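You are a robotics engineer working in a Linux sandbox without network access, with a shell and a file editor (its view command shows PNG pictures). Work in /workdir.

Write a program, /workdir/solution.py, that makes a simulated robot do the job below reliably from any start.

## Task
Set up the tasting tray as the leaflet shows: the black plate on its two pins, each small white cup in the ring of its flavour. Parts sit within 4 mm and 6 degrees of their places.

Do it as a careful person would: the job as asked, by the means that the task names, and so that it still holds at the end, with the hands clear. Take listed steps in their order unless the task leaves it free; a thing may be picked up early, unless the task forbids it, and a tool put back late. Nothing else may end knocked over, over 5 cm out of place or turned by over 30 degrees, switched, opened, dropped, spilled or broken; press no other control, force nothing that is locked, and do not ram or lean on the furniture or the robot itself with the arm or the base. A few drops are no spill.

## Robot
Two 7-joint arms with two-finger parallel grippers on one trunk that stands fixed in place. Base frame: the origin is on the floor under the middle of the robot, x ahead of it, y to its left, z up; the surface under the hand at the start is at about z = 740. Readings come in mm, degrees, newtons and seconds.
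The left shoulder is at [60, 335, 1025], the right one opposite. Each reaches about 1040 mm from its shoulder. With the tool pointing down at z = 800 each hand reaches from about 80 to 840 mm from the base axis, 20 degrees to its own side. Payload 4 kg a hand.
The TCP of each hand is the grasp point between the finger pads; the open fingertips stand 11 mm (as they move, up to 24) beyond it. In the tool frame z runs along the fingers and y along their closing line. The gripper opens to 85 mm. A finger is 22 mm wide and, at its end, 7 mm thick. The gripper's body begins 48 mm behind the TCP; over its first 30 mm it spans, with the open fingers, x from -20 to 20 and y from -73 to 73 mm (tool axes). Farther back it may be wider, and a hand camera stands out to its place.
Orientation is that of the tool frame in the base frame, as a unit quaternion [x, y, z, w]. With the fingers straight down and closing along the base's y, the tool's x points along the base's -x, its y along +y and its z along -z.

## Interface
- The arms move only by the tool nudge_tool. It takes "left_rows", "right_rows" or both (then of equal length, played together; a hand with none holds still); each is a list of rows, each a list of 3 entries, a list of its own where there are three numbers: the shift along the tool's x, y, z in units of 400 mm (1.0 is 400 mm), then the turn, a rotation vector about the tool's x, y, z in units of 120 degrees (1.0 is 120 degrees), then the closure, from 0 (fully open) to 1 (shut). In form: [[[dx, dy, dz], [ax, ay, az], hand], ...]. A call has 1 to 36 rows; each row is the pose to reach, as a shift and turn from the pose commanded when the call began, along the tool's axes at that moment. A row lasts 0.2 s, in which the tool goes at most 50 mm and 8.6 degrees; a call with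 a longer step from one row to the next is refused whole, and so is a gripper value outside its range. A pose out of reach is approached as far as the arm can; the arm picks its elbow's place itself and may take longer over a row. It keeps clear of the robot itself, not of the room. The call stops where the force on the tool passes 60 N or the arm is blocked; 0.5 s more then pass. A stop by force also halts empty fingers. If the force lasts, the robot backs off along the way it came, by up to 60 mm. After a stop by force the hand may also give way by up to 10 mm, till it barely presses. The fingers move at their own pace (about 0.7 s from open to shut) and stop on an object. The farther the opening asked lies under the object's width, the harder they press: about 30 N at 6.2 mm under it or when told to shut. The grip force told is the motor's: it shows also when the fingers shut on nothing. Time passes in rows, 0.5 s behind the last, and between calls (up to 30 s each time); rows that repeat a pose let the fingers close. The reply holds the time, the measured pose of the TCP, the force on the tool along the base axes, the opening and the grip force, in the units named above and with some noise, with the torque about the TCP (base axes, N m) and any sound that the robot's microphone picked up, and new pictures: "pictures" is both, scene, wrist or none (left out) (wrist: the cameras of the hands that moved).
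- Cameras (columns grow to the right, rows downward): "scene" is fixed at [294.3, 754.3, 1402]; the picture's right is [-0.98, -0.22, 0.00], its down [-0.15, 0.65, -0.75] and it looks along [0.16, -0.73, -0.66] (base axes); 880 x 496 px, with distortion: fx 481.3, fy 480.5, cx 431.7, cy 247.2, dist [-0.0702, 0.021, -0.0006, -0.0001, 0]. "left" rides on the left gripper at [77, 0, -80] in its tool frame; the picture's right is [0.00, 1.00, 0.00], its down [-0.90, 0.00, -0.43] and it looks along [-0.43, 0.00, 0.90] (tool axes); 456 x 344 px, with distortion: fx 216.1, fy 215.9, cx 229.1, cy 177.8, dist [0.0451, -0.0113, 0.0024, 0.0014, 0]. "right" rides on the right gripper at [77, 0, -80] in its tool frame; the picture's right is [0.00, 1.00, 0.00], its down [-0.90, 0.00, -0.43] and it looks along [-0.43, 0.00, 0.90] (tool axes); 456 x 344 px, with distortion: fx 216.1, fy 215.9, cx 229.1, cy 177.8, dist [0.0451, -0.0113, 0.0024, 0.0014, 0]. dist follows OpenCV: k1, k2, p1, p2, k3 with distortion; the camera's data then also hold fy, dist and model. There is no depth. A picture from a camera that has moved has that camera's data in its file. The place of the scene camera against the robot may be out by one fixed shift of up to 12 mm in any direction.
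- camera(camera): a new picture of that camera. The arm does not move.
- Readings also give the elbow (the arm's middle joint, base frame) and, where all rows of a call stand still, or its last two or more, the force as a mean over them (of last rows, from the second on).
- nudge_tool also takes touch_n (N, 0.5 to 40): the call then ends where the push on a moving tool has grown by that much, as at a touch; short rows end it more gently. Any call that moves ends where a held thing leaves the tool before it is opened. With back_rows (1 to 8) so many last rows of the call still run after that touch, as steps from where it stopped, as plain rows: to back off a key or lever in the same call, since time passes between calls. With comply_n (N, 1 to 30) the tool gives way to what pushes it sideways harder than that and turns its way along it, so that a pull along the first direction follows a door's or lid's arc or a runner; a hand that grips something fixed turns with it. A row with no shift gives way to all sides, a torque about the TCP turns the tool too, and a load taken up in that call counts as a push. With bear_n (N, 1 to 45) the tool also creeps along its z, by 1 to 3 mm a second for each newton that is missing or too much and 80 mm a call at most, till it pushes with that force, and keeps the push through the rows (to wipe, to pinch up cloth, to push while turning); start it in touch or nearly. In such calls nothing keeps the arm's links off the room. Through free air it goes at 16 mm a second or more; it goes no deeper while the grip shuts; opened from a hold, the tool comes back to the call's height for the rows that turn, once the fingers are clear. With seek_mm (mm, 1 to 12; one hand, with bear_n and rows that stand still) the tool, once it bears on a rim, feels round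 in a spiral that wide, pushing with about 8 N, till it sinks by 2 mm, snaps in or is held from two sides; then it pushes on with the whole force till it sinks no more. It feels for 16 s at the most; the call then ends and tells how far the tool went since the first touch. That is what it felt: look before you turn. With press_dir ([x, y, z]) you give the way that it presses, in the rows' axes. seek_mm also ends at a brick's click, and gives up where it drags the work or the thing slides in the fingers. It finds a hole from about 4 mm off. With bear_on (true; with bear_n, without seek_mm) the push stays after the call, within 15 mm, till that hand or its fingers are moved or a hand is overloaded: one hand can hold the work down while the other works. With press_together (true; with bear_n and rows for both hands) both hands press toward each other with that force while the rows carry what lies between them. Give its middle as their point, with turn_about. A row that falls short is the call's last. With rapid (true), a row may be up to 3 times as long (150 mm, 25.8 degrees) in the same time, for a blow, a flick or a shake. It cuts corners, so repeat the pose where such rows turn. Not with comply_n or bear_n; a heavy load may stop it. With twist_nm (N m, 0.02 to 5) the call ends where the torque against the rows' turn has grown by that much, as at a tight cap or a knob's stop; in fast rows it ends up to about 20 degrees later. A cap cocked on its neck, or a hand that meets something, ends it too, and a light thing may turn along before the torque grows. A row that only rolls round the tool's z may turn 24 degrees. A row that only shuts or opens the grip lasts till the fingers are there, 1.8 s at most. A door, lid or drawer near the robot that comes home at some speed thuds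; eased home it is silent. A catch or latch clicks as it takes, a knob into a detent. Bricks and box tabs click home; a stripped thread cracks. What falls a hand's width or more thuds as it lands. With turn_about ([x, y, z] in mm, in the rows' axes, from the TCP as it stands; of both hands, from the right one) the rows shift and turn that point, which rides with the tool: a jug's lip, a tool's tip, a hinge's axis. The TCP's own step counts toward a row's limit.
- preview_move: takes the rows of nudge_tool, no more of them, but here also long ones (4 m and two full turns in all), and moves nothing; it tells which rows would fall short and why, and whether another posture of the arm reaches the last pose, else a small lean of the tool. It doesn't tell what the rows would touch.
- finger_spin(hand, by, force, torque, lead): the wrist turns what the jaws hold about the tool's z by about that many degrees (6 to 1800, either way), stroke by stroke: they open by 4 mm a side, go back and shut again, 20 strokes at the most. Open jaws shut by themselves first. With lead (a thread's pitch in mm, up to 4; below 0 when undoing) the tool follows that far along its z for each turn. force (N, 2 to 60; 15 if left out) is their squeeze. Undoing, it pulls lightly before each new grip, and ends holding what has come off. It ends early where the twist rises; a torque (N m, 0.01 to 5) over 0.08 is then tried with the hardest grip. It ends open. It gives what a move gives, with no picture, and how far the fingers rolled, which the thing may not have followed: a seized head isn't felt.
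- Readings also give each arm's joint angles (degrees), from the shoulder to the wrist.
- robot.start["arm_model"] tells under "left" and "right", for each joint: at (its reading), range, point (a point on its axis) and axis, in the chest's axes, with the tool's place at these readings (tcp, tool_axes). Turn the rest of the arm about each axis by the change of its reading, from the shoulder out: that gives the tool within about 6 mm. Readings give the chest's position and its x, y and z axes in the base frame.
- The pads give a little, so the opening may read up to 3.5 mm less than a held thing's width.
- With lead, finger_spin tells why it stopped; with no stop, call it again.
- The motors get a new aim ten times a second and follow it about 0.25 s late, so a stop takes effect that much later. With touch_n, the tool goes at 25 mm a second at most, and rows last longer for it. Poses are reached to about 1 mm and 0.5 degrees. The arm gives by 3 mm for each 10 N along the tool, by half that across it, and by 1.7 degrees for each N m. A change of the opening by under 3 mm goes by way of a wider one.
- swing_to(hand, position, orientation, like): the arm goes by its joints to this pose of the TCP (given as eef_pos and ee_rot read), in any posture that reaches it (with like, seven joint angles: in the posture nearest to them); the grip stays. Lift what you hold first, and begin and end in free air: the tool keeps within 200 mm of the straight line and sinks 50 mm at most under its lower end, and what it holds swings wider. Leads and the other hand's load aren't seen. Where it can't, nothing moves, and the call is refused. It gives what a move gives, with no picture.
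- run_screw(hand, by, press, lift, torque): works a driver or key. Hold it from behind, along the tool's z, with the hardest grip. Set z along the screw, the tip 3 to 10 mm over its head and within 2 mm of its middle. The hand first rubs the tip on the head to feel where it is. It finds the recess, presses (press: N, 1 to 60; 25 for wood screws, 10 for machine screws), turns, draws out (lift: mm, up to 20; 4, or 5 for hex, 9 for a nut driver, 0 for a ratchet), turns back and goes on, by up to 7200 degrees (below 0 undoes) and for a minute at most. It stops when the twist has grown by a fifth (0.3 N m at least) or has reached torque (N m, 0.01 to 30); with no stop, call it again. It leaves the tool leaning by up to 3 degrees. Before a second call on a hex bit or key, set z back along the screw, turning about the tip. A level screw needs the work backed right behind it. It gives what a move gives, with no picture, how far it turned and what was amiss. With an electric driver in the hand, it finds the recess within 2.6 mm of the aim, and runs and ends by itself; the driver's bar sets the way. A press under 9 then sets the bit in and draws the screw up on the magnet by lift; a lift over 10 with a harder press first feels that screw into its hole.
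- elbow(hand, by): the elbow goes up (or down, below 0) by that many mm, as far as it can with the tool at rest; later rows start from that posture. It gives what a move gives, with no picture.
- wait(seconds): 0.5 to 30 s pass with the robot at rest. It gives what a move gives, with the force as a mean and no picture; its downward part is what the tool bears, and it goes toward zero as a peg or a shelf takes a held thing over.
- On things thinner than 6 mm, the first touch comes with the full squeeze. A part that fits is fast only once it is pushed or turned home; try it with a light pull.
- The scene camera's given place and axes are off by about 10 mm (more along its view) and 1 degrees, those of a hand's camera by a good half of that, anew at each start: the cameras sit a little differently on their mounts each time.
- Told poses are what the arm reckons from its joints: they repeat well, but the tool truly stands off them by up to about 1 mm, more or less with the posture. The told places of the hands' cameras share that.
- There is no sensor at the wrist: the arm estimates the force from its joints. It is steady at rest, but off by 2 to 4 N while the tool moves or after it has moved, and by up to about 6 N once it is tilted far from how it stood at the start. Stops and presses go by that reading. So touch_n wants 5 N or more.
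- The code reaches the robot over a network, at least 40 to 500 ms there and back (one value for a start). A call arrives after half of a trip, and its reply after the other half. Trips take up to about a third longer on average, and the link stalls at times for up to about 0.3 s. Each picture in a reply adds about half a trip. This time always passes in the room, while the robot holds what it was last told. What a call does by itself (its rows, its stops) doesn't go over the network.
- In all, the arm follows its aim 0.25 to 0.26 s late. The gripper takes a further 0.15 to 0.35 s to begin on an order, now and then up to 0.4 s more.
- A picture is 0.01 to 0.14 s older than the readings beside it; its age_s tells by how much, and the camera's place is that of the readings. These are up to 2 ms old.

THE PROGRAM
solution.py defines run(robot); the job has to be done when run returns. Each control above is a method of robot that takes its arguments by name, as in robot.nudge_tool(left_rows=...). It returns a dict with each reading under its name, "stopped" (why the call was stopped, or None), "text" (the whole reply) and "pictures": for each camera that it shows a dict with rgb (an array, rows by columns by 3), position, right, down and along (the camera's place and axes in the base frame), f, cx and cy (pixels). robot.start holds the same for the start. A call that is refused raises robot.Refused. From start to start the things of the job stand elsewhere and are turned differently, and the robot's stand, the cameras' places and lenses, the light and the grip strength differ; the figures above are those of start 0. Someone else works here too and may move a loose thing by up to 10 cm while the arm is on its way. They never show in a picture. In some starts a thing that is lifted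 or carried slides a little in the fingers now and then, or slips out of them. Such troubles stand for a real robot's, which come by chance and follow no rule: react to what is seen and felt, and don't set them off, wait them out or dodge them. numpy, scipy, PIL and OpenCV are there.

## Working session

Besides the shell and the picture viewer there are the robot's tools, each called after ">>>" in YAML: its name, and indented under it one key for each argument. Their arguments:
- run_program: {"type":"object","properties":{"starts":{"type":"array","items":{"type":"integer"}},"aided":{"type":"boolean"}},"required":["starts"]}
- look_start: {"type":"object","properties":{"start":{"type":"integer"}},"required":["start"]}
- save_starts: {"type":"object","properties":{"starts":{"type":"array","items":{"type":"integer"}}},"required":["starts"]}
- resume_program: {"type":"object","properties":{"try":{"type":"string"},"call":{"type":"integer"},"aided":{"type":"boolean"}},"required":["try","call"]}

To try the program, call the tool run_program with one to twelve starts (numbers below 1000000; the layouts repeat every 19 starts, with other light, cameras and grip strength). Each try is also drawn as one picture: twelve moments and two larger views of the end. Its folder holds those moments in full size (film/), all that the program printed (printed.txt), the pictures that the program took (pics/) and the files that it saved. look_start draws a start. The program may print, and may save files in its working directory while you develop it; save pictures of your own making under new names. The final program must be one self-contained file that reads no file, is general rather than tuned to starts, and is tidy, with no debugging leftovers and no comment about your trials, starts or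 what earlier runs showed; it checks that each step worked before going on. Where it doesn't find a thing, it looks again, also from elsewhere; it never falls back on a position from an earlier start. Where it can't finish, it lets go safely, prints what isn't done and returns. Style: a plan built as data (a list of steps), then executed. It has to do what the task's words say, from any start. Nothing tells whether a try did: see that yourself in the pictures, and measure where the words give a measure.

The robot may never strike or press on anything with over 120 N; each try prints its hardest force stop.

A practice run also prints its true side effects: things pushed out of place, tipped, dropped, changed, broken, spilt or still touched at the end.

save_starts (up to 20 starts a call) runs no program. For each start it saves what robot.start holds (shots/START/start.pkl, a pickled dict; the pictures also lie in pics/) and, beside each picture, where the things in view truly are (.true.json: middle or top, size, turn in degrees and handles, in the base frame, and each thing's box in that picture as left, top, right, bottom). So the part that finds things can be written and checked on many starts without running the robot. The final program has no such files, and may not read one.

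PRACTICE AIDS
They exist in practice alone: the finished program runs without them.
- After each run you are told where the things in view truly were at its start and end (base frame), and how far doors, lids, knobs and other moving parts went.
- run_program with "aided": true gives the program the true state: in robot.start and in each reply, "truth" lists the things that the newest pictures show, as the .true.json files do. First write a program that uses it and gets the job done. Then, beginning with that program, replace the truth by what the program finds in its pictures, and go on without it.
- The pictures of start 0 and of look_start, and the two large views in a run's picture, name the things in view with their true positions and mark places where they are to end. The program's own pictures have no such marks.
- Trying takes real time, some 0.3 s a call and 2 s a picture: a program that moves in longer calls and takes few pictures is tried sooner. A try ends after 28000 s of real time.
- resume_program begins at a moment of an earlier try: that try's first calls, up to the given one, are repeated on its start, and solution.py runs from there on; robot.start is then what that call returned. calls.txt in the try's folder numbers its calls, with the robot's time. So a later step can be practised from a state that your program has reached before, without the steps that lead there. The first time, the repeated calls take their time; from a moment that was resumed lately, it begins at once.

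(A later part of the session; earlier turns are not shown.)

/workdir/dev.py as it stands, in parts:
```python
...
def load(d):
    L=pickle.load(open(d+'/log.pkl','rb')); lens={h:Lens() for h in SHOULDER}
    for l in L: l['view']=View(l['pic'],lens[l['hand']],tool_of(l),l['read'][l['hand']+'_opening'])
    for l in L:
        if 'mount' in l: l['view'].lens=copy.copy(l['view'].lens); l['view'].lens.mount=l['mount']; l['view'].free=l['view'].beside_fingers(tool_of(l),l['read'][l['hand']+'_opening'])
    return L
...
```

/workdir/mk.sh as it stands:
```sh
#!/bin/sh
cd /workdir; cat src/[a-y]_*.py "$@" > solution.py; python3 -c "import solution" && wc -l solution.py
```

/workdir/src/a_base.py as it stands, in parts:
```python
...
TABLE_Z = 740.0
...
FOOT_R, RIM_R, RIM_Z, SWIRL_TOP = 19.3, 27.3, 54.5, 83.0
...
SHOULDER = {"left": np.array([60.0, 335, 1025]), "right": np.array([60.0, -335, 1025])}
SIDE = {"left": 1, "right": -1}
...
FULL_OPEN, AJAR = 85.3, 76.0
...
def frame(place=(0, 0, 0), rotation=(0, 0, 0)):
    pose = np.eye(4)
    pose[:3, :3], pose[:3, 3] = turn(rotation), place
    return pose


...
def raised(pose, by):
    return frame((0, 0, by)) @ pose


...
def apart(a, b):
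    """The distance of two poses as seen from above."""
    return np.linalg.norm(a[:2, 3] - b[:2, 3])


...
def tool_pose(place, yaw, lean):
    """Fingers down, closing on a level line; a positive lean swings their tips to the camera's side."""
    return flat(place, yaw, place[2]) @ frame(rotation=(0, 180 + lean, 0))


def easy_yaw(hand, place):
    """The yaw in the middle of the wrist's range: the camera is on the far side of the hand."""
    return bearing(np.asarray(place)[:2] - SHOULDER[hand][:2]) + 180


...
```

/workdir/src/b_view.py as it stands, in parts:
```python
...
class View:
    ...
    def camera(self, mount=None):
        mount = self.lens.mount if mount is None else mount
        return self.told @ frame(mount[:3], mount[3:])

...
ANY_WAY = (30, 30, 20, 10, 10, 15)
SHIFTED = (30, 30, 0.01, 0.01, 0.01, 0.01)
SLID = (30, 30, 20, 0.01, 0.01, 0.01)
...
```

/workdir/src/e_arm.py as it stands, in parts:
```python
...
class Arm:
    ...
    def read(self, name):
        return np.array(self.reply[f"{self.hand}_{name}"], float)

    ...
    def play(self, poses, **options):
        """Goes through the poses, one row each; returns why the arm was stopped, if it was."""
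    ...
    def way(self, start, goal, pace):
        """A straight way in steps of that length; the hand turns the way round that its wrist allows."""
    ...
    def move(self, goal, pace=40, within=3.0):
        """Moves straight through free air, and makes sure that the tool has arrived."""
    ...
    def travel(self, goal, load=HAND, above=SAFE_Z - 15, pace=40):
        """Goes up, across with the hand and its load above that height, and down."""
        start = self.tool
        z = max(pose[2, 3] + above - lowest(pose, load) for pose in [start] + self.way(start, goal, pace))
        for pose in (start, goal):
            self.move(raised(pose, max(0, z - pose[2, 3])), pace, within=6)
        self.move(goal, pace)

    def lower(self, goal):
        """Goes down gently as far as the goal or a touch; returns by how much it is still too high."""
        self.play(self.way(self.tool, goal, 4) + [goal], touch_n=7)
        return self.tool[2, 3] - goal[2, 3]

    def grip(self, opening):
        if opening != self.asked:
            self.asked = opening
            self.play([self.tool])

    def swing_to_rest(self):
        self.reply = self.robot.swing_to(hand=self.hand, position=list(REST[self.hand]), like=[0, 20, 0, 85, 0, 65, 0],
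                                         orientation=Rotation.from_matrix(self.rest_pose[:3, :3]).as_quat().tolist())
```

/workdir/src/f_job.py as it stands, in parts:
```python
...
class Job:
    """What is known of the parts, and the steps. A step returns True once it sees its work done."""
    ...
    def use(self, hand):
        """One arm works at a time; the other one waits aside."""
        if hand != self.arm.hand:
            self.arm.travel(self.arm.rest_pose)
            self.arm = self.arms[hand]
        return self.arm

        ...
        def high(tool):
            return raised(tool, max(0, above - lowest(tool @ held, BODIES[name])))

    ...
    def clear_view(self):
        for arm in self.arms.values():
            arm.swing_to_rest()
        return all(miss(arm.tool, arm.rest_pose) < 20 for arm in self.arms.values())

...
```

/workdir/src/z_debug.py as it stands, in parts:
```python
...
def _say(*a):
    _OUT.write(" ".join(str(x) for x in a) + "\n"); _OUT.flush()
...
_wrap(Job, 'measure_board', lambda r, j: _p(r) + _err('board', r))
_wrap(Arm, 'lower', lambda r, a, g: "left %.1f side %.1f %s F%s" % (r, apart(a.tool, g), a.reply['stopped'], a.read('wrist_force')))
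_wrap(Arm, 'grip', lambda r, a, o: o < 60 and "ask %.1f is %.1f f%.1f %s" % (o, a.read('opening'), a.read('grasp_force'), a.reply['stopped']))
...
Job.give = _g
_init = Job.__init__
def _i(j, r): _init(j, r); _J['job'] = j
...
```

```bash
cd /workdir && mkdir -p exp && cat > exp/common.py <<'E'

import pickle
OUT=open('out.txt','w')
def say(*a): OUT.write(' '.join(map(str,a))+'\n'); OUT.flush()
def truths(robot):
    T={t['name']:t for t in robot.start['truth']}
    for t in robot.camera(camera='scene')['truth']: T[t['name']]=t
    return T
def goto_cup(job,robot,k,depth=8,lean=10):
    c=truths(robot)['small white %s cup'%k]['centre']
    hand=min(SIDE,key=lambda h:np.linalg.norm(c-SHOULDER[h])); a=job.use(hand); a.asked=AJAR
    tool=tool_pose((c[0],c[1],TABLE_Z+RIM_Z),easy_yaw(hand,c),lean)@frame((0,0,depth))
    a.travel(raised(tool,60)); a.move(tool,15,within=1); return a,tool
def rd(a): return '%.1f/%.1f%s'%(a.read('opening'),a.read('grasp_force'),'L' if a.reply['stopped'] else '')
E
cat > exp/e1.py <<'E'
def run(robot):
    job=Job(robot); job.clear_view(); P=[]
    for k in ('strawberry','green tea','mango'):
        a,tool=goto_cup(job,robot,k); a,tool=goto_cup(job,robot,k) if apart(tool,frame(truths(robot)['small white %s cup'%k]['centre']))>5 else (a,tool)
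        a.grip(66); p=[robot.camera(camera=a.hand)['pictures'][a.hand]['rgb']]
        t0=a.reply['time']; a.asked=49.7; a.play([raised(a.tool,0.6)]); o=[rd(a),'%.1f'%(a.reply['time']-t0)]
        for j in range(3):
            p+=[robot.camera(camera=a.hand)['pictures'][a.hand]['rgb'] for i in range(14)]
            a.play([raised(a.tool,0.6*(-1)**(j+1))]); o+=[rd(a),'%.1f'%(a.reply['time']-t0)]
        say(k,*o); P.append(p); a.grip(76)
    pickle.dump(P,open('p.pkl','wb'))
E
./mk.sh exp/common.py exp/e1.py
```

```text
1035 solution.py
```

>>> run_program:
  starts: [1]
  aided: true

```text
start 1: the program ran to its end; ended at 110 s after 169 calls; force stops 0; side effects: taste mango broken; picture: runs/021_start1/film.png
truly, at the start (base frame, mm): wooden tasting board middle [684.0, 129.0, 767.0], turned -115.0 degrees; black ring plate middle [610.0, 473.0, 761.0], turned -8.0 degrees; small white chocolate cup middle [481.0, 116.0, 779.0], turned -93.0 degrees; small white strawberry cup middle [724.0, -246.0, 780.0], turned -29.0 degrees; small white green tea cup middle [623.0, -296.0, 781.0], turned -169.0 degrees; small white mango cup middle [788.0, -119.0, 782.0], turned -151.0 degrees
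truly, at the end (base frame, mm): wooden tasting board middle [684.0, 129.0, 767.0], turned -115.0 degrees; black ring plate middle [610.0, 473.0, 761.0], turned -8.0 degrees; small white chocolate cup middle [481.0, 116.0, 779.0], turned -93.0 degrees; small white strawberry cup middle [724.0, -246.0, 780.0], turned -29.0 degrees; small white green tea cup middle [623.0, -296.0, 781.0], turned -168.0 degrees; small white mango cup middle [788.0, -119.0, 782.0], turned -152.0 degrees; spoon carton middle [970.0, -310.0, 770.0], turned -96.0 degrees; leaflet middle [965.0, 134.0, 873.0], turned -89.0 degrees
```

```bash
cd /workdir && cat runs/021_start1/out.txt; python3 - <<'E'
import pickle,numpy as np,cv2
from PIL import Image
P=pickle.load(open('runs/021_start1/p.pkl','rb'))
im=np.hstack([np.vstack([np.repeat(np.asarray(f)[262:263,120:340],8,0) for f in p]) for p in P])
Image.fromarray(cv2.resize(im,None,fx=2,fy=2)).save('o.png')
E
```

```text
strawberry 51.5/10.4 2.5 52.0/8.5 8.5 52.0/8.0 14.4 52.0/8.5 20.3
green tea 51.2/12.9 1.8 51.5/8.5 7.7 51.5/8.6 13.5 51.5/8.3 19.4
mango 45.5/19.7 2.1 49.9/0.0L 7.9 49.9/0.1 13.8 49.9/0.0 19.8
```

View /workdir/o.png

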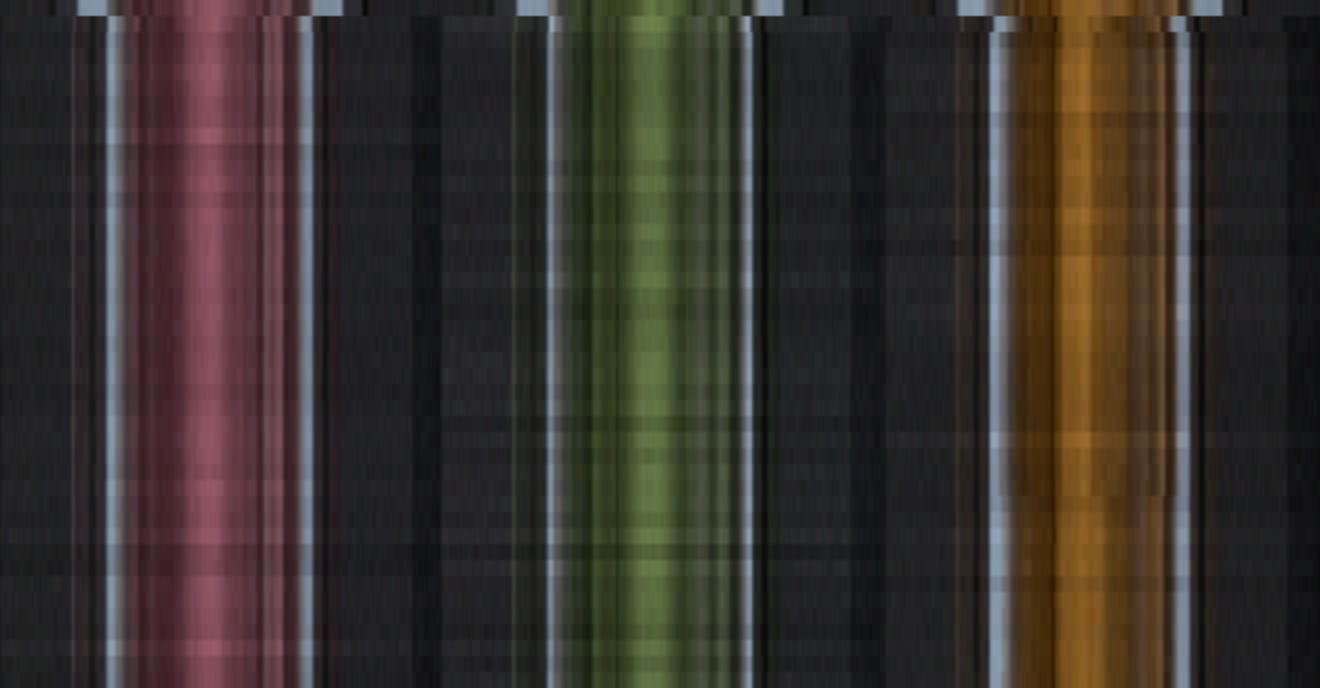

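```bash
cd /workdir && grep "lower.*stopped" runs/020_start4/out.txt | sed 's/the force on.*got//'; grep  "TRIP\|PRINT\|grip\|held\|follow [^p]" runs/020_start13/out.txt | cut -c1-160 | sed -n '13,60p'
```

```text
   lower left 23.6 side 0.6 stopped in row 7 (right hand):  F[-3.1  0.6  1. ]
   lower left 30.6 side 0.9 stopped in row 22 (right hand):  F[-2.5  0.3  4.1]
   find_held choco s0.75 l212 [459.    3.8 794.4] y99 t0.6 err [-0.7 -1.4  3.4] yaw 0.0 truetilt 1 op54.8 f9.3 moved [-0.1  0.5  0. ] top [ 1.4  0.1 -8.6]
   follow straw s0.74 l306 [ 582.5 -119.1  740. ] y-153 t0.0 err [-0.5 -1.1  1. ] yaw 0.0 truetilt 0 d0.4
   follow straw s0.57 l190 [ 582.5 -119.1  740. ] y-153 t0.0 err [-0.5 -1.1  1. ] yaw 0.0 truetilt 0 d0.0
   grip ask 49.7 is 52.8 f7.2 None
TRIP strawberry right final cost 1.0+3.7 [ 583.4 -118.3  786.6] y-153 t170.0 -> [360.9  11.9 812.6] y175 t170.0 
PRINT put the strawberry cup in its ring: the right arm was stopped: stopped in row 9 (right hand): the held thing left the tool; the commanded pose is now the 
   follow straw s0.67 l297 [ 570.6 -106.6  759. ] y66 t81.0 err [-0.1 -1.6 -0.6] yaw -0.0 truetilt 81 d1.0
   follow strawberry none
PRINT put the strawberry cup in its ring: it has moved
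   follow straw s0.65 l288 [ 570.7 -106.9  759. ] y65 t81.0 err [-0.1 -1.7 -0.6] yaw -0.0 truetilt 81 d1.0
   follow straw s0.30 l179 [ 571.2 -104.9  759. ] y65 t81.0 err [ 0.4  0.3 -0.6] yaw -0.0 truetilt 81 d2.1
   grip ask 49.7 is 52.4 f7.4 None
TRIP strawberry right stage cost 8.5+8.8 [ 551.2 -150.4  766.6] y65 t139.0 -> [641.1 110.  788.4] y-180 t140.0 
   find_held straw s0.54 l265 [ 567.9 -109.1  853.6] y65 t81.0 err [-2.9 -4.9  2. ] yaw -0.0 truetilt 81 op52.4 f6.4 moved [-2.5 -4.8  1.9] top [ 6.4  0.2 -8.8]
   find_held straw s0.60 l262 [636.3 108.9 829.3] y-180 t0.6 err [-1.1 -1.   2.3] yaw -0.0 truetilt 1 op52.4 f6.6 moved [-0.2 -0.6 -3.4] top [ 4.   0.8 -6.4]
   find_held straw s0.63 l299 [636.2 110.1 751.8] y180 t0.2 err [-0.7 -1.   2.8] yaw -0.0 truetilt 1 op52.4 f6.3 moved [ 0.2 -0.  -0.4] top [ 3.9  0.9 -5.9]
   follow straw s0.75 l333 [637.  111.5 740. ] y155 t0.0 err [-1.   0.5  1. ] yaw -0.0 truetilt 0 d1.1
   follow straw s0.59 l185 [636.7 111.3 740. ] y155 t0.0 err [-1.3  0.3  1. ] yaw -0.0 truetilt 0 d0.4
   grip ask 49.7 is 52.8 f7.6 None
TRIP strawberry left final cost 1.0+3.6 [638.8 110.  786.6] y155 t170.0 -> [360.9  11.9 812.6] y175 t170.0 
   find_held straw s0.68 l249 [638.5 111.  849.3] y155 t0.0 err [-0.5  0.   2.3] yaw -0.0 truetilt 0 op52.8 f7.4 moved [1.3 0.6 0.8] top [ 0.7 -0.4 -7.4]
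   find_held straw s0.75 l198 [344.   14.6 848.2] y174 t0.3 err [-0.1  0.5  1.2] yaw -0.0 truetilt 0 op52.8 f7.8 moved [-0.3  0.1 -1.4] top [ 0.1 -0.4 -6. ]
   find_held straw s0.72 l198 [358.4  13.  795. ] y174 t0.2 err [-0.7  0.9  1. ] yaw -0.0 truetilt 0 op52.8 f7.2 moved [-0.3  0.3  0.1] top [-0.2 -0.7 -6.2]
   follow green s0.72 l306 [677.6 -45.2 740. ] y-160 t0.0 err [-0.4 -1.2  0. ] yaw 0.0 truetilt 0 d0.7
   follow green s0.56 l194 [677.3 -45.1 740. ] y-160 t0.0 err [-0.7 -1.1  0. ] yaw 0.0 truetilt 0 d0.3
   grip ask 49.7 is 53.2 f7.5 None
TRIP green tea right final cost 1.3+1.8 [678.3 -44.5 786.6] y-160 t170.0 -> [469.  103.5 812.6] y-110 t170.0 
PRINT put the green tea cup in its ring: the right arm was stopped: stopped in row 8 (right hand): the held thing left the tool; the commanded pose is now the m
   follow green s0.71 l327 [678.7 -44.9 740. ] y-154 t0.0 err [-0.3 -0.9  0. ] yaw 0.0 truetilt 0 d0.8
   follow green s0.56 l186 [678.9 -45.4 740. ] y-154 t0.0 err [-0.1 -1.4  0. ] yaw 0.0 truetilt 0 d0.5
   grip ask 49.7 is 52.8 f7.5 None
TRIP green tea right final cost 1.3+1.8 [680.7 -44.5 786.6] y-154 t170.0 -> [469.  103.5 812.6] y-110 t170.0 
   find_held green s0.77 l223 [679.7 -44.8 833.4] y-154 t0.0 err [-0.3 -0.8  1.4] yaw 0.0 truetilt 0 op52.8 f7.3 moved [0.9 0.3 1.5] top [ 0.8  0.9 -8. ]
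   find_held green s0.75 l211 [461.8  87.3 832.9] y-110 t0.1 err [-0.1 -0.7  0.9] yaw 0.0 truetilt 0 op52.8 f7.5 moved [-0.9  0.  -0.2] top [ 0.5  0.  -7.9]
   find_held green s0.74 l211 [469.  102.2 794.7] y-110 t0.3 err [-0.1  0.   1.7] yaw 0.0 truetilt 0 op52.8 f6.8 moved [ 0.3 -0.1 -0.4] top [ 0.4  0.3 -7.5]
   follow mango s0.78 l273 [ 403.4 -265.1  740. ] y-165 t0.0 err [-0.6 -1.1 -1. ] yaw -0.0 truetilt 0 d0.4
   follow mango s0.55 l165 [ 403.3 -265.1  740. ] y-165 t0.0 err [-0.7 -1.1 -1. ] yaw -0.0 truetilt 0 d0.1
   grip ask 49.7 is 52.4 f6.5 None
TRIP mango right final cost 1.0+5.5 [ 403.8 -265.1  786.5] y-165 t180.0 -> [368.9 111.6 811. ] y175 t180.0 
   find_held mango s0.67 l238 [ 405.2 -265.6  851.6] y-165 t0.0 err [ 1.2 -0.6  1.6] yaw -0.0 truetilt 0 op52.4 f6.2 moved [ 1.8 -1.1  2.1] top [ 1.3  1.5 -9.3]
   find_held mango s0.67 l219 [368.3 111.3 848.7] y175 t0.3 err [ 0.4 -0.5  0.7] yaw -0.0 truetilt 0 op52.4 f6.0 moved [ 0.4  0.2 -0.1] top [ 1.6  1.2 -9.2]
   find_held mango s0.63 l214 [369.7 112.3 795.7] y174 t0.4 err [ 0.7 -0.9  1.7] yaw -0.0 truetilt 0 op52.4 f6.4 moved [0.2 0.2 0.4] top [ 1.8  1.  -9.5]
PRINT The tray is set.
```

View /workdir/runs/020_start13/film.png

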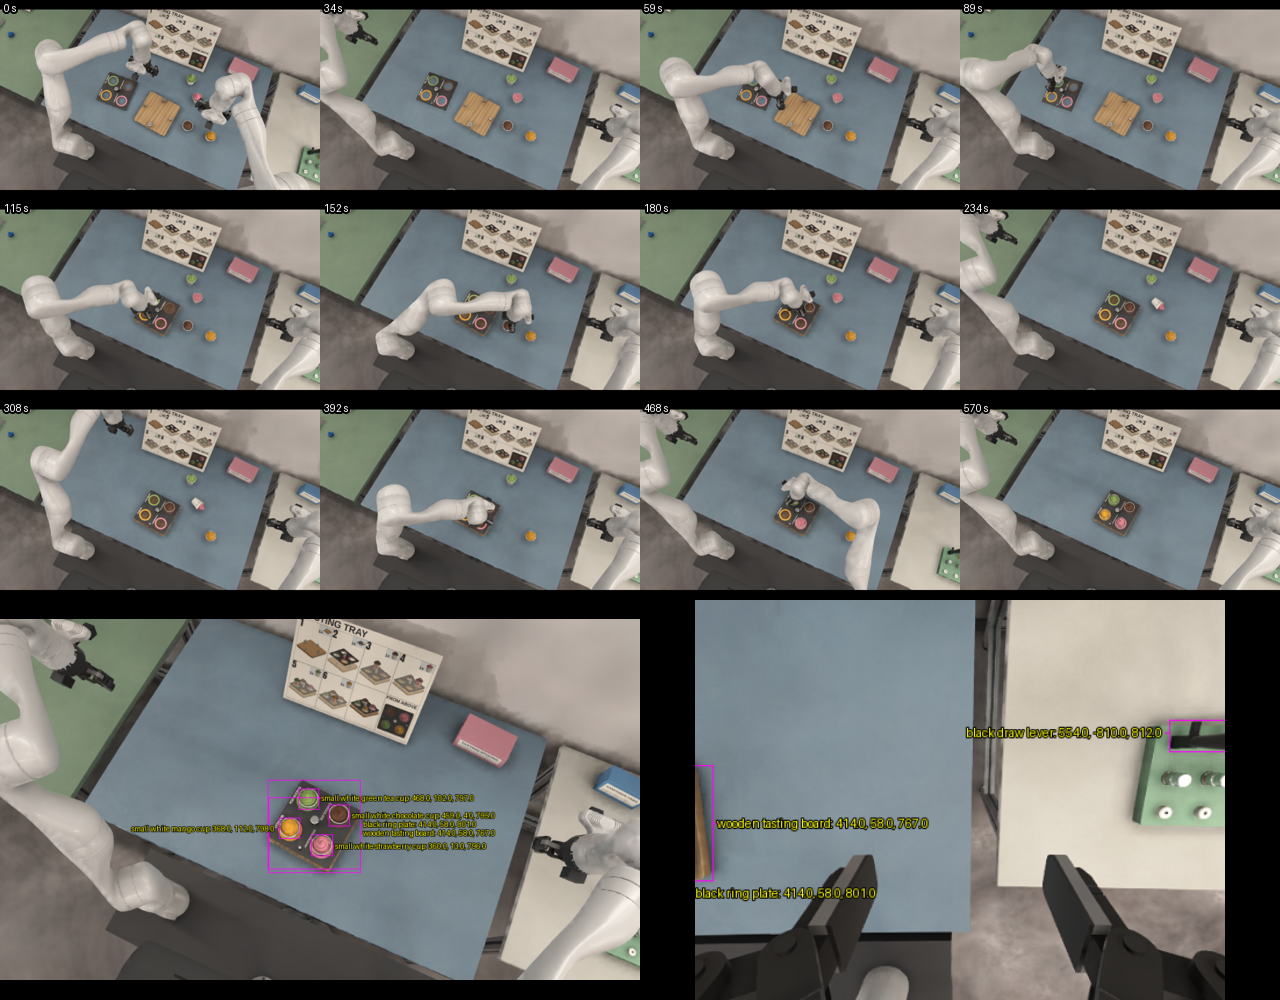

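```bash
cd /workdir && python3 - <<'E'
s=open('src/b_view.py').read()
s=s.replace("SHIFTED = (30, 30, 0.01,","SHIFTED = (30, 30, 0.3,")
open('src/b_view.py','w').write(s)
s=open('src/e_arm.py').read()
a=s.index('    def lower'); b=s.index('    def grip')
s=s[:a]+'''    def lower(self, goal):
        """Goes down gently to the goal or a touch, and returns by how much it is still too high.

        The force reading drifts, so a touch well above the goal counts only if it comes again at once.
        """
        left = self.tool[2, 3] - goal[2, 3]
        while True:
            stopped = self.play(self.way(self.tool, goal, 4) + [goal], touch_n=7)
            before, left = left, self.tool[2, 3] - goal[2, 3]
            if not stopped or "force" not in stopped or left < 3 or before - left < 3:
                return left

'''+s[b:]
open('src/e_arm.py','w').write(s)
s=open('src/z_debug.py').read()
s=s.replace("_init = Job.__init__",'''_close = Job.close_on
def _c(j, n):
    if n == 'plate':
        o = []
        for i in range(3):
            j.arm.grip(61); j.arm.asked = 19.5; j.arm.play([j.arm.tool]); o.append("%.1f/%.1f" % (j.arm.read('opening'), j.arm.read('grasp_force')))
        _say("KNOB", *o)
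    return _close(j, n)
Job.close_on = _c
_init = Job.__init__''').replace('''a.reply['stopped'], a.read('wrist_force')''','''str(a.reply['stopped'])[:50], a.read('wrist_force')''')
open('src/z_debug.py','w').write(s)
E
./mk.sh src/z_debug.py
```

```text
1091 solution.py
```

>>> run_program:
  starts: [2,3,5,7,8,9,11,14,16,17,107,118]
  aided: true

```text
start 2: the program ran to its end; ended at 368 s after 161 calls; force stops 0; side effects: none; picture: runs/022_start2/film.png
truly, at the start (base frame, mm): wooden tasting board middle [546.0, 241.0, 767.0], turned -11.0 degrees; black ring plate middle [651.0, 521.0, 761.0], turned -2.0 degrees; small white chocolate cup middle [752.0, -187.0, 779.0], turned 154.0 degrees; small white strawberry cup middle [592.0, 10.0, 780.0], turned -3.0 degrees; small white green tea cup middle [769.0, 39.0, 781.0], turned -104.0 degrees; small white mango cup middle [768.0, 236.0, 782.0], turned 134.0 degrees
truly, at the end (base frame, mm): wooden tasting board middle [546.0, 241.0, 767.0], turned -11.0 degrees; black ring plate middle [546.0, 241.0, 801.0], turned -12.0 degrees; small white chocolate cup middle [508.0, 300.0, 795.0], turned -146.0 degrees; small white strawberry cup middle [604.0, 280.0, 796.0], turned 15.0 degrees; small white green tea cup middle [487.0, 202.0, 797.0], turned 157.0 degrees; small white mango cup middle [585.0, 181.0, 798.0], turned 63.0 degrees; black draw lever middle [654.0, -710.0, 812.0], turned -90.0 degrees; steel draw valve middle [590.0, -710.0, 770.0], turned -90.0 degrees; cream draw lever middle [654.0, -770.0, 812.0], turned -90.0 degrees; steel draw valve middle [590.0, -770.0, 770.0], turned -90.0 degrees
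The tray is set.

start 3: the program ran to its end; ended at 494 s after 284 calls; force stops 0; side effects: none; picture: runs/022_start3/film.png
truly, at the start (base frame, mm): wooden tasting board middle [430.0, 11.0, 767.0], turned 84.0 degrees; black ring plate middle [536.0, 292.0, 761.0], turned 56.0 degrees; small white chocolate cup middle [752.0, -217.0, 779.0], turned 172.0 degrees; small white strawberry cup middle [318.0, -156.0, 780.0], turned -149.0 degrees; small white green tea cup middle [510.0, -301.0, 781.0], turned -109.0 degrees; small white mango cup middle [658.0, -55.0, 782.0], turned 135.0 degrees; leaflet middle [823.0, 128.0, 873.0], turned -89.0 degrees
truly, at the end (base frame, mm): wooden tasting board middle [430.0, 11.0, 767.0], turned 84.0 degrees; black ring plate middle [430.0, 11.0, 801.0], turned 84.0 degrees; small white chocolate cup middle [374.0, -34.0, 795.0], turned -123.0 degrees; small white strawberry cup middle [385.0, 66.0, 796.0], turned -166.0 degrees; small white green tea cup middle [473.0, -43.0, 797.0], turned -132.0 degrees
put the green tea cup in its ring: the fingers missed the cup
put the green tea cup in its ring: the fingers missed the cup
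put the green tea cup in its ring: the fingers missed the cup
put the green tea cup in its ring: the fingers missed the cup
put the green tea cup in its ring: the fingers missed the cup
put the green tea cup in its ring: the fingers missed the cup
The tray is set.

start 5: the program ran to its end; ended at 350 s after 163 calls; force stops 0; side effects: none; picture: runs/022_start5/film.png
truly, at the start (base frame, mm): wooden tasting board middle [496.0, 172.0, 767.0], turned -86.0 degrees; black ring plate middle [576.0, 538.0, 761.0], turned 168.0 degrees; small white chocolate cup middle [500.0, -296.0, 779.0], turned -131.0 degrees; small white strawberry cup middle [325.0, -133.0, 780.0], turned -152.0 degrees; small white green tea cup middle [509.0, -77.0, 781.0], turned 93.0 degrees; small white mango cup middle [610.0, -24.0, 782.0], turned -172.0 degrees; leaflet middle [810.0, 109.0, 873.0], turned -106.0 degrees
truly, at the end (base frame, mm): wooden tasting board middle [496.0, 172.0, 767.0], turned -86.0 degrees; black ring plate middle [496.0, 172.0, 801.0], turned -86.0 degrees; small white chocolate cup middle [543.0, 226.0, 795.0], turned -57.0 degrees; small white strawberry cup middle [549.0, 125.0, 796.0], turned -96.0 degrees; small white green tea cup middle [443.0, 218.0, 797.0], turned 105.0 degrees; small white mango cup middle [449.0, 119.0, 798.0], turned 157.0 degrees; black draw lever middle [554.0, -760.0, 812.0], turned -90.0 degrees; steel draw valve middle [490.0, -760.0, 770.0], turned -90.0 degrees; cream draw lever middle [554.0, -820.0, 812.0], turned -90.0 degrees
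The tray is set.

start 7: the program ran to its end; ended at 711 s after 406 calls; force stops 0; side effects: none; picture: runs/022_start7/film.png
truly, at the start (base frame, mm): wooden tasting board middle [464.0, 126.0, 767.0], turned 85.0 degrees; black ring plate middle [562.0, 427.0, 761.0], turned -79.0 degrees; small white chocolate cup middle [642.0, -214.0, 779.0], turned -124.0 degrees; small white strawberry cup middle [584.0, -67.0, 780.0], turned 83.0 degrees; small white green tea cup middle [702.0, 134.0, 781.0], turned 138.0 degrees; small white mango cup middle [716.0, -92.0, 782.0], turned -70.0 degrees
truly, at the end (base frame, mm): wooden tasting board middle [464.0, 126.0, 767.0], turned 85.0 degrees; black ring plate middle [463.0, 126.0, 801.0], turned 85.0 degrees; small white chocolate cup middle [408.0, 80.0, 795.0], turned -122.0 degrees; small white strawberry cup middle [418.0, 180.0, 796.0], turned 149.0 degrees; small white green tea cup middle [701.0, 131.0, 781.0], turned 137.0 degrees; small white mango cup middle [716.0, -92.0, 782.0], turned -70.0 degrees; leaflet middle [890.0, 175.0, 873.0], turned -95.0 degrees; black draw lever middle [604.0, -810.0, 812.0], turned -90.0 degrees
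put the plate on its pins: the left arm was stopped: stopped in row 8 (left hand): the held thing left the tool; the commanded pose is now the measured one
put the strawberry cup in its ring: it has moved
put the green tea cup in its ring: the left arm was stopped: stopped in row 2 (left hand): the held thing left the tool; the commanded pose is now the measured one
put the green tea cup in its ring: the fingers missed the cup
put the green tea cup in its ring: the fingers missed the cup
put the green tea cup in its ring: the fingers missed the cup
put the green tea cup in its ring: the fingers missed the cup
put the green tea cup in its ring: the fingers missed the cup
put the green tea cup in its ring: the fingers missed the cup
put the green tea cup in its ring: the fingers missed the cup
put the green tea cup in its ring: the fingers missed the cup
put the green tea cup in its ring: the fingers missed the cup
put the green tea cup in its ring: the fingers missed the cup
put the green tea cup in its ring: the fingers missed the cup
put the green tea cup in its ring: the fingers missed the cup
put the green tea cup in its ring: the fingers missed the cup
Not done: put the green tea cup in its ring; put the mango cup in its ring; check the tray; take the hands away

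start 8: the program ran to its end; ended at 368 s after 158 calls; force stops 0; side effects: none; picture: runs/022_start8/film.png
truly, at the start (base frame, mm): wooden tasting board middle [581.0, 225.0, 767.0], turned 108.0 degrees; black ring plate middle [568.0, 506.0, 761.0], turned 129.0 degrees; small white chocolate cup middle [448.0, 40.0, 779.0], turned 135.0 degrees; small white strawberry cup middle [395.0, 261.0, 780.0], turned -124.0 degrees; small white green tea cup middle [595.0, -16.0, 781.0], turned 107.0 degrees; small white mango cup middle [425.0, -80.0, 782.0], turned 69.0 degrees; leaflet middle [854.0, 235.0, 873.0], turned -93.0 degrees
truly, at the end (base frame, mm): wooden tasting board middle [581.0, 225.0, 767.0], turned 108.0 degrees; black ring plate middle [581.0, 225.0, 801.0], turned 108.0 degrees; small white chocolate cup middle [548.0, 161.0, 795.0], turned -149.0 degrees; small white strawberry cup middle [518.0, 257.0, 796.0], turned -98.0 degrees; small white green tea cup middle [644.0, 193.0, 797.0], turned 143.0 degrees; small white mango cup middle [613.0, 288.0, 798.0], turned 133.0 degrees; black draw lever middle [554.0, -710.0, 812.0], turned -90.0 degrees; steel draw valve middle [490.0, -710.0, 770.0], turned -90.0 degrees; cream draw lever middle [554.0, -770.0, 812.0], turned -90.0 degrees; steel draw valve middle [490.0, -770.0, 770.0], turned -90.0 degrees; green drying board middle [490.0, -770.0, 750.0], turned -90.0 degrees; brown draw lever middle [554.0, -830.0, 812.0], turned -90.0 degrees
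The tray is set.

start 9: the program ran to its end; ended at 388 s after 158 calls; force stops 0; side effects: none; picture: runs/022_start9/film.png
truly, at the start (base frame, mm): wooden tasting board middle [461.0, 255.0, 767.0], turned 4.0 degrees; black ring plate middle [533.0, 529.0, 761.0], turned -46.0 degrees; small white chocolate cup middle [781.0, -76.0, 779.0], turned 175.0 degrees; small white strawberry cup middle [425.0, 1.0, 780.0], turned -69.0 degrees; small white green tea cup middle [736.0, 179.0, 781.0], turned -168.0 degrees; small white mango cup middle [566.0, 71.0, 782.0], turned 50.0 degrees
truly, at the end (base frame, mm): wooden tasting board middle [461.0, 255.0, 767.0], turned 4.0 degrees; black ring plate middle [461.0, 255.0, 801.0], turned 3.0 degrees; small white chocolate cup middle [408.0, 303.0, 795.0], turned -101.0 degrees; small white strawberry cup middle [507.0, 309.0, 796.0], turned -31.0 degrees; small white green tea cup middle [415.0, 203.0, 797.0], turned 107.0 degrees; small white mango cup middle [514.0, 209.0, 798.0], turned 94.0 degrees; black draw lever middle [604.0, -660.0, 812.0], turned -90.0 degrees; steel draw valve middle [540.0, -660.0, 770.0], turned -90.0 degrees; cream draw lever middle [604.0, -720.0, 812.0], turned -90.0 degrees; steel draw valve middle [540.0, -720.0, 770.0], turned -90.0 degrees; green drying board middle [540.0, -720.0, 750.0], turned -90.0 degrees; brown draw lever middle [604.0, -780.0, 812.0], turned -90.0 degrees; steel draw valve middle [540.0, -780.0, 770.0], turned -90.0 degrees
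The tray is set.

start 11: the program ran to its end; ended at 342 s after 167 calls; force stops 0; side effects: none; picture: runs/022_start11/film.png
truly, at the start (base frame, mm): wooden tasting board middle [667.0, 64.0, 767.0], turned -89.0 degrees; black ring plate middle [511.0, 357.0, 761.0], turned -71.0 degrees; small white chocolate cup middle [470.0, -29.0, 779.0], turned -49.0 degrees; small white strawberry cup middle [563.0, -145.0, 780.0], turned -96.0 degrees; small white green tea cup middle [402.0, -249.0, 781.0], turned 20.0 degrees; small white mango cup middle [747.0, -263.0, 782.0], turned -24.0 degrees
truly, at the end (base frame, mm): wooden tasting board middle [667.0, 64.0, 767.0], turned -89.0 degrees; black ring plate middle [667.0, 63.0, 801.0], turned -89.0 degrees; small white chocolate cup middle [716.0, 115.0, 795.0], turned 12.0 degrees; small white green tea cup middle [616.0, 113.0, 797.0], turned 62.0 degrees
The tray is set.

start 14: the program ran to its end; ended at 689 s after 403 calls; force stops 0; side effects: none; picture: runs/022_start14/film.png
truly, at the start (base frame, mm): wooden tasting board middle [553.0, 270.0, 767.0], turned 143.0 degrees; black ring plate middle [447.0, 572.0, 761.0], turned 12.0 degrees; small white chocolate cup middle [410.0, -89.0, 779.0], turned -112.0 degrees; small white strawberry cup middle [602.0, 48.0, 780.0], turned 3.0 degrees; small white green tea cup middle [736.0, -151.0, 781.0], turned 150.0 degrees; small white mango cup middle [717.0, -27.0, 782.0], turned -11.0 degrees; leaflet middle [855.0, 322.0, 873.0], turned -89.0 degrees
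truly, at the end (base frame, mm): wooden tasting board middle [553.0, 270.0, 767.0], turned 143.0 degrees; black ring plate middle [553.0, 271.0, 801.0], turned 143.0 degrees; small white chocolate cup middle [563.0, 200.0, 795.0], turned 6.0 degrees; small white strawberry cup middle [484.0, 261.0, 796.0], turned -9.0 degrees; small white green tea cup middle [623.0, 280.0, 797.0], turned 140.0 degrees; small white mango cup middle [646.0, 38.0, 782.0], turned -11.0 degrees; black draw lever middle [554.0, -710.0, 812.0], turned -90.0 degrees; spoon carton middle [870.0, -210.0, 770.0], turned -96.0 degrees; leaflet middle [855.0, 322.0, 873.0], turned -89.0 degrees; steel draw valve middle [490.0, -710.0, 770.0], turned -90.0 degrees; cream draw lever middle [554.0, -770.0, 812.0], turned -90.0 degrees; steel draw valve middle [490.0, -770.0, 770.0], turned -90.0 degrees; green drying board middle [490.0, -770.0, 750.0], turned -90.0 degrees; brown draw lever middle [554.0, -830.0, 812.0], turned -90.0 degrees
put the mango cup in its ring: the fingers missed the cup
put the mango cup in its ring: it has moved
put the mango cup in its ring: the fingers missed the cup
put the mango cup in its ring: the fingers missed the cup
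put the mango cup in its ring: the fingers missed the cup
put the mango cup in its ring: the fingers missed the cup
put the mango cup in its ring: the fingers missed the cup
put the mango cup in its ring: the fingers missed the cup
put the mango cup in its ring: the fingers missed the cup
put the mango cup in its ring: the fingers missed the cup
put the mango cup in its ring: the fingers missed the cup
put the mango cup in its ring: the fingers missed the cup
put the mango cup in its ring: the fingers missed the cup
put the mango cup in its ring: the fingers missed the cup
Not done: put the mango cup in its ring; check the tray; take the hands away

start 16: the program ran to its end; ended at 344 s after 162 calls; force stops 0; side effects: none; picture: runs/022_start16/film.png
truly, at the start (base frame, mm): wooden tasting board middle [578.0, 211.0, 767.0], turned 128.0 degrees; black ring plate middle [715.0, 531.0, 761.0], turned -16.0 degrees; small white chocolate cup middle [606.0, 19.0, 779.0], turned 19.0 degrees; small white strawberry cup middle [574.0, -121.0, 780.0], turned -178.0 degrees; small white green tea cup middle [747.0, -230.0, 781.0], turned 170.0 degrees; small white mango cup middle [372.0, 0.0, 782.0], turned -64.0 degrees
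truly, at the end (base frame, mm): wooden tasting board middle [578.0, 211.0, 767.0], turned 128.0 degrees; black ring plate middle [577.0, 212.0, 801.0], turned 129.0 degrees; small white chocolate cup middle [569.0, 141.0, 795.0], turned 111.0 degrees; small white strawberry cup middle [507.0, 220.0, 796.0], turned 167.0 degrees; small white green tea cup middle [648.0, 204.0, 797.0], turned 159.0 degrees; small white mango cup middle [586.0, 283.0, 798.0], turned -71.0 degrees; black draw lever middle [604.0, -760.0, 812.0], turned -90.0 degrees; steel draw valve middle [540.0, -760.0, 770.0], turned -90.0 degrees; cream draw lever middle [604.0, -820.0, 812.0], turned -90.0 degrees
The tray is set.

start 17: the program ran to its end; ended at 349 s after 167 calls; force stops 0; side effects: none; picture: runs/022_start17/film.png
truly, at the start (base frame, mm): wooden tasting board middle [550.0, 160.0, 767.0], turned -90.0 degrees; black ring plate middle [464.0, 455.0, 761.0], turned -70.0 degrees; small white chocolate cup middle [603.0, -3.0, 779.0], turned 69.0 degrees; small white strawberry cup middle [641.0, -238.0, 780.0], turned 142.0 degrees; small white green tea cup middle [570.0, -110.0, 781.0], turned -132.0 degrees; small white mango cup middle [366.0, 99.0, 782.0], turned -51.0 degrees
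truly, at the end (base frame, mm): wooden tasting board middle [550.0, 160.0, 767.0], turned -90.0 degrees; black ring plate middle [550.0, 160.0, 801.0], turned -90.0 degrees; small white chocolate cup middle [600.0, 210.0, 795.0], turned 169.0 degrees; small white strawberry cup middle [599.0, 110.0, 796.0], turned -136.0 degrees; small white green tea cup middle [500.0, 211.0, 797.0], turned -114.0 degrees; small white mango cup middle [500.0, 110.0, 798.0], turned -66.0 degrees; black draw lever middle [554.0, -760.0, 812.0], turned -90.0 degrees; steel draw valve middle [490.0, -760.0, 770.0], turned -90.0 degrees; cream draw lever middle [554.0, -820.0, 812.0], turned -90.0 degrees
The tray is set.

start 107: the program ran to its end; ended at 615 s after 288 calls; force stops 0; side effects: none; picture: runs/022_start107/film.png
truly, at the start (base frame, mm): wooden tasting board middle [570.0, 222.0, 767.0], turned 85.0 degrees; black ring plate middle [594.0, 614.0, 761.0], turned 3.0 degrees; small white chocolate cup middle [525.0, -22.0, 779.0], turned 86.0 degrees; small white strawberry cup middle [376.0, 64.0, 780.0], turned -1.0 degrees; small white green tea cup middle [552.0, 61.0, 781.0], turned 159.0 degrees; small white mango cup middle [365.0, 318.0, 782.0], turned -50.0 degrees
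truly, at the end (base frame, mm): wooden tasting board middle [570.0, 222.0, 767.0], turned 85.0 degrees; black ring plate middle [570.0, 223.0, 801.0], turned 85.0 degrees; small white chocolate cup middle [515.0, 178.0, 795.0], turned -168.0 degrees; small white strawberry cup middle [525.0, 277.0, 796.0], turned 155.0 degrees; small white green tea cup middle [616.0, 169.0, 797.0], turned -133.0 degrees; small white mango cup middle [624.0, 269.0, 798.0], turned -40.0 degrees; black draw lever middle [554.0, -660.0, 812.0], turned -90.0 degrees; steel draw valve middle [490.0, -660.0, 770.0], turned -90.0 degrees; cream draw lever middle [554.0, -720.0, 812.0], turned -90.0 degrees; steel draw valve middle [490.0, -720.0, 770.0], turned -90.0 degrees; brown draw lever middle [554.0, -780.0, 812.0], turned -90.0 degrees; green drying board middle [490.0, -720.0, 750.0], turned -90.0 degrees; steel draw valve middle [490.0, -780.0, 770.0], turned -90.0 degrees
put the plate on its pins: the left arm was stopped: stopped in row 9 (left hand): the held thing left the tool; the commanded pose is now the measured one
put the mango cup in its ring: it has moved
The tray is set.

start 118: the program ran to its end; ended at 395 s after 199 calls; force stops 0; side effects: none; picture: runs/022_start118/film.png
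truly, at the start (base frame, mm): wooden tasting board middle [680.0, 81.0, 767.0], turned -128.0 degrees; black ring plate middle [818.0, 386.0, 761.0], turned 57.0 degrees; small white chocolate cup middle [604.0, -379.0, 779.0], turned -134.0 degrees; small white strawberry cup middle [781.0, -363.0, 780.0], turned -161.0 degrees; small white green tea cup middle [754.0, -217.0, 781.0], turned 40.0 degrees; small white mango cup middle [536.0, -170.0, 782.0], turned -154.0 degrees
truly, at the end (base frame, mm): wooden tasting board middle [680.0, 81.0, 767.0], turned -128.0 degrees; black ring plate middle [681.0, 80.0, 801.0], turned -128.0 degrees; small white chocolate cup middle [751.0, 90.0, 795.0], turned -71.0 degrees; small white strawberry cup middle [689.0, 10.0, 796.0], turned -110.0 degrees; small white green tea cup middle [672.0, 151.0, 797.0], turned 80.0 degrees; small white mango cup middle [611.0, 72.0, 798.0], turned -144.0 degrees
The tray is set.
```

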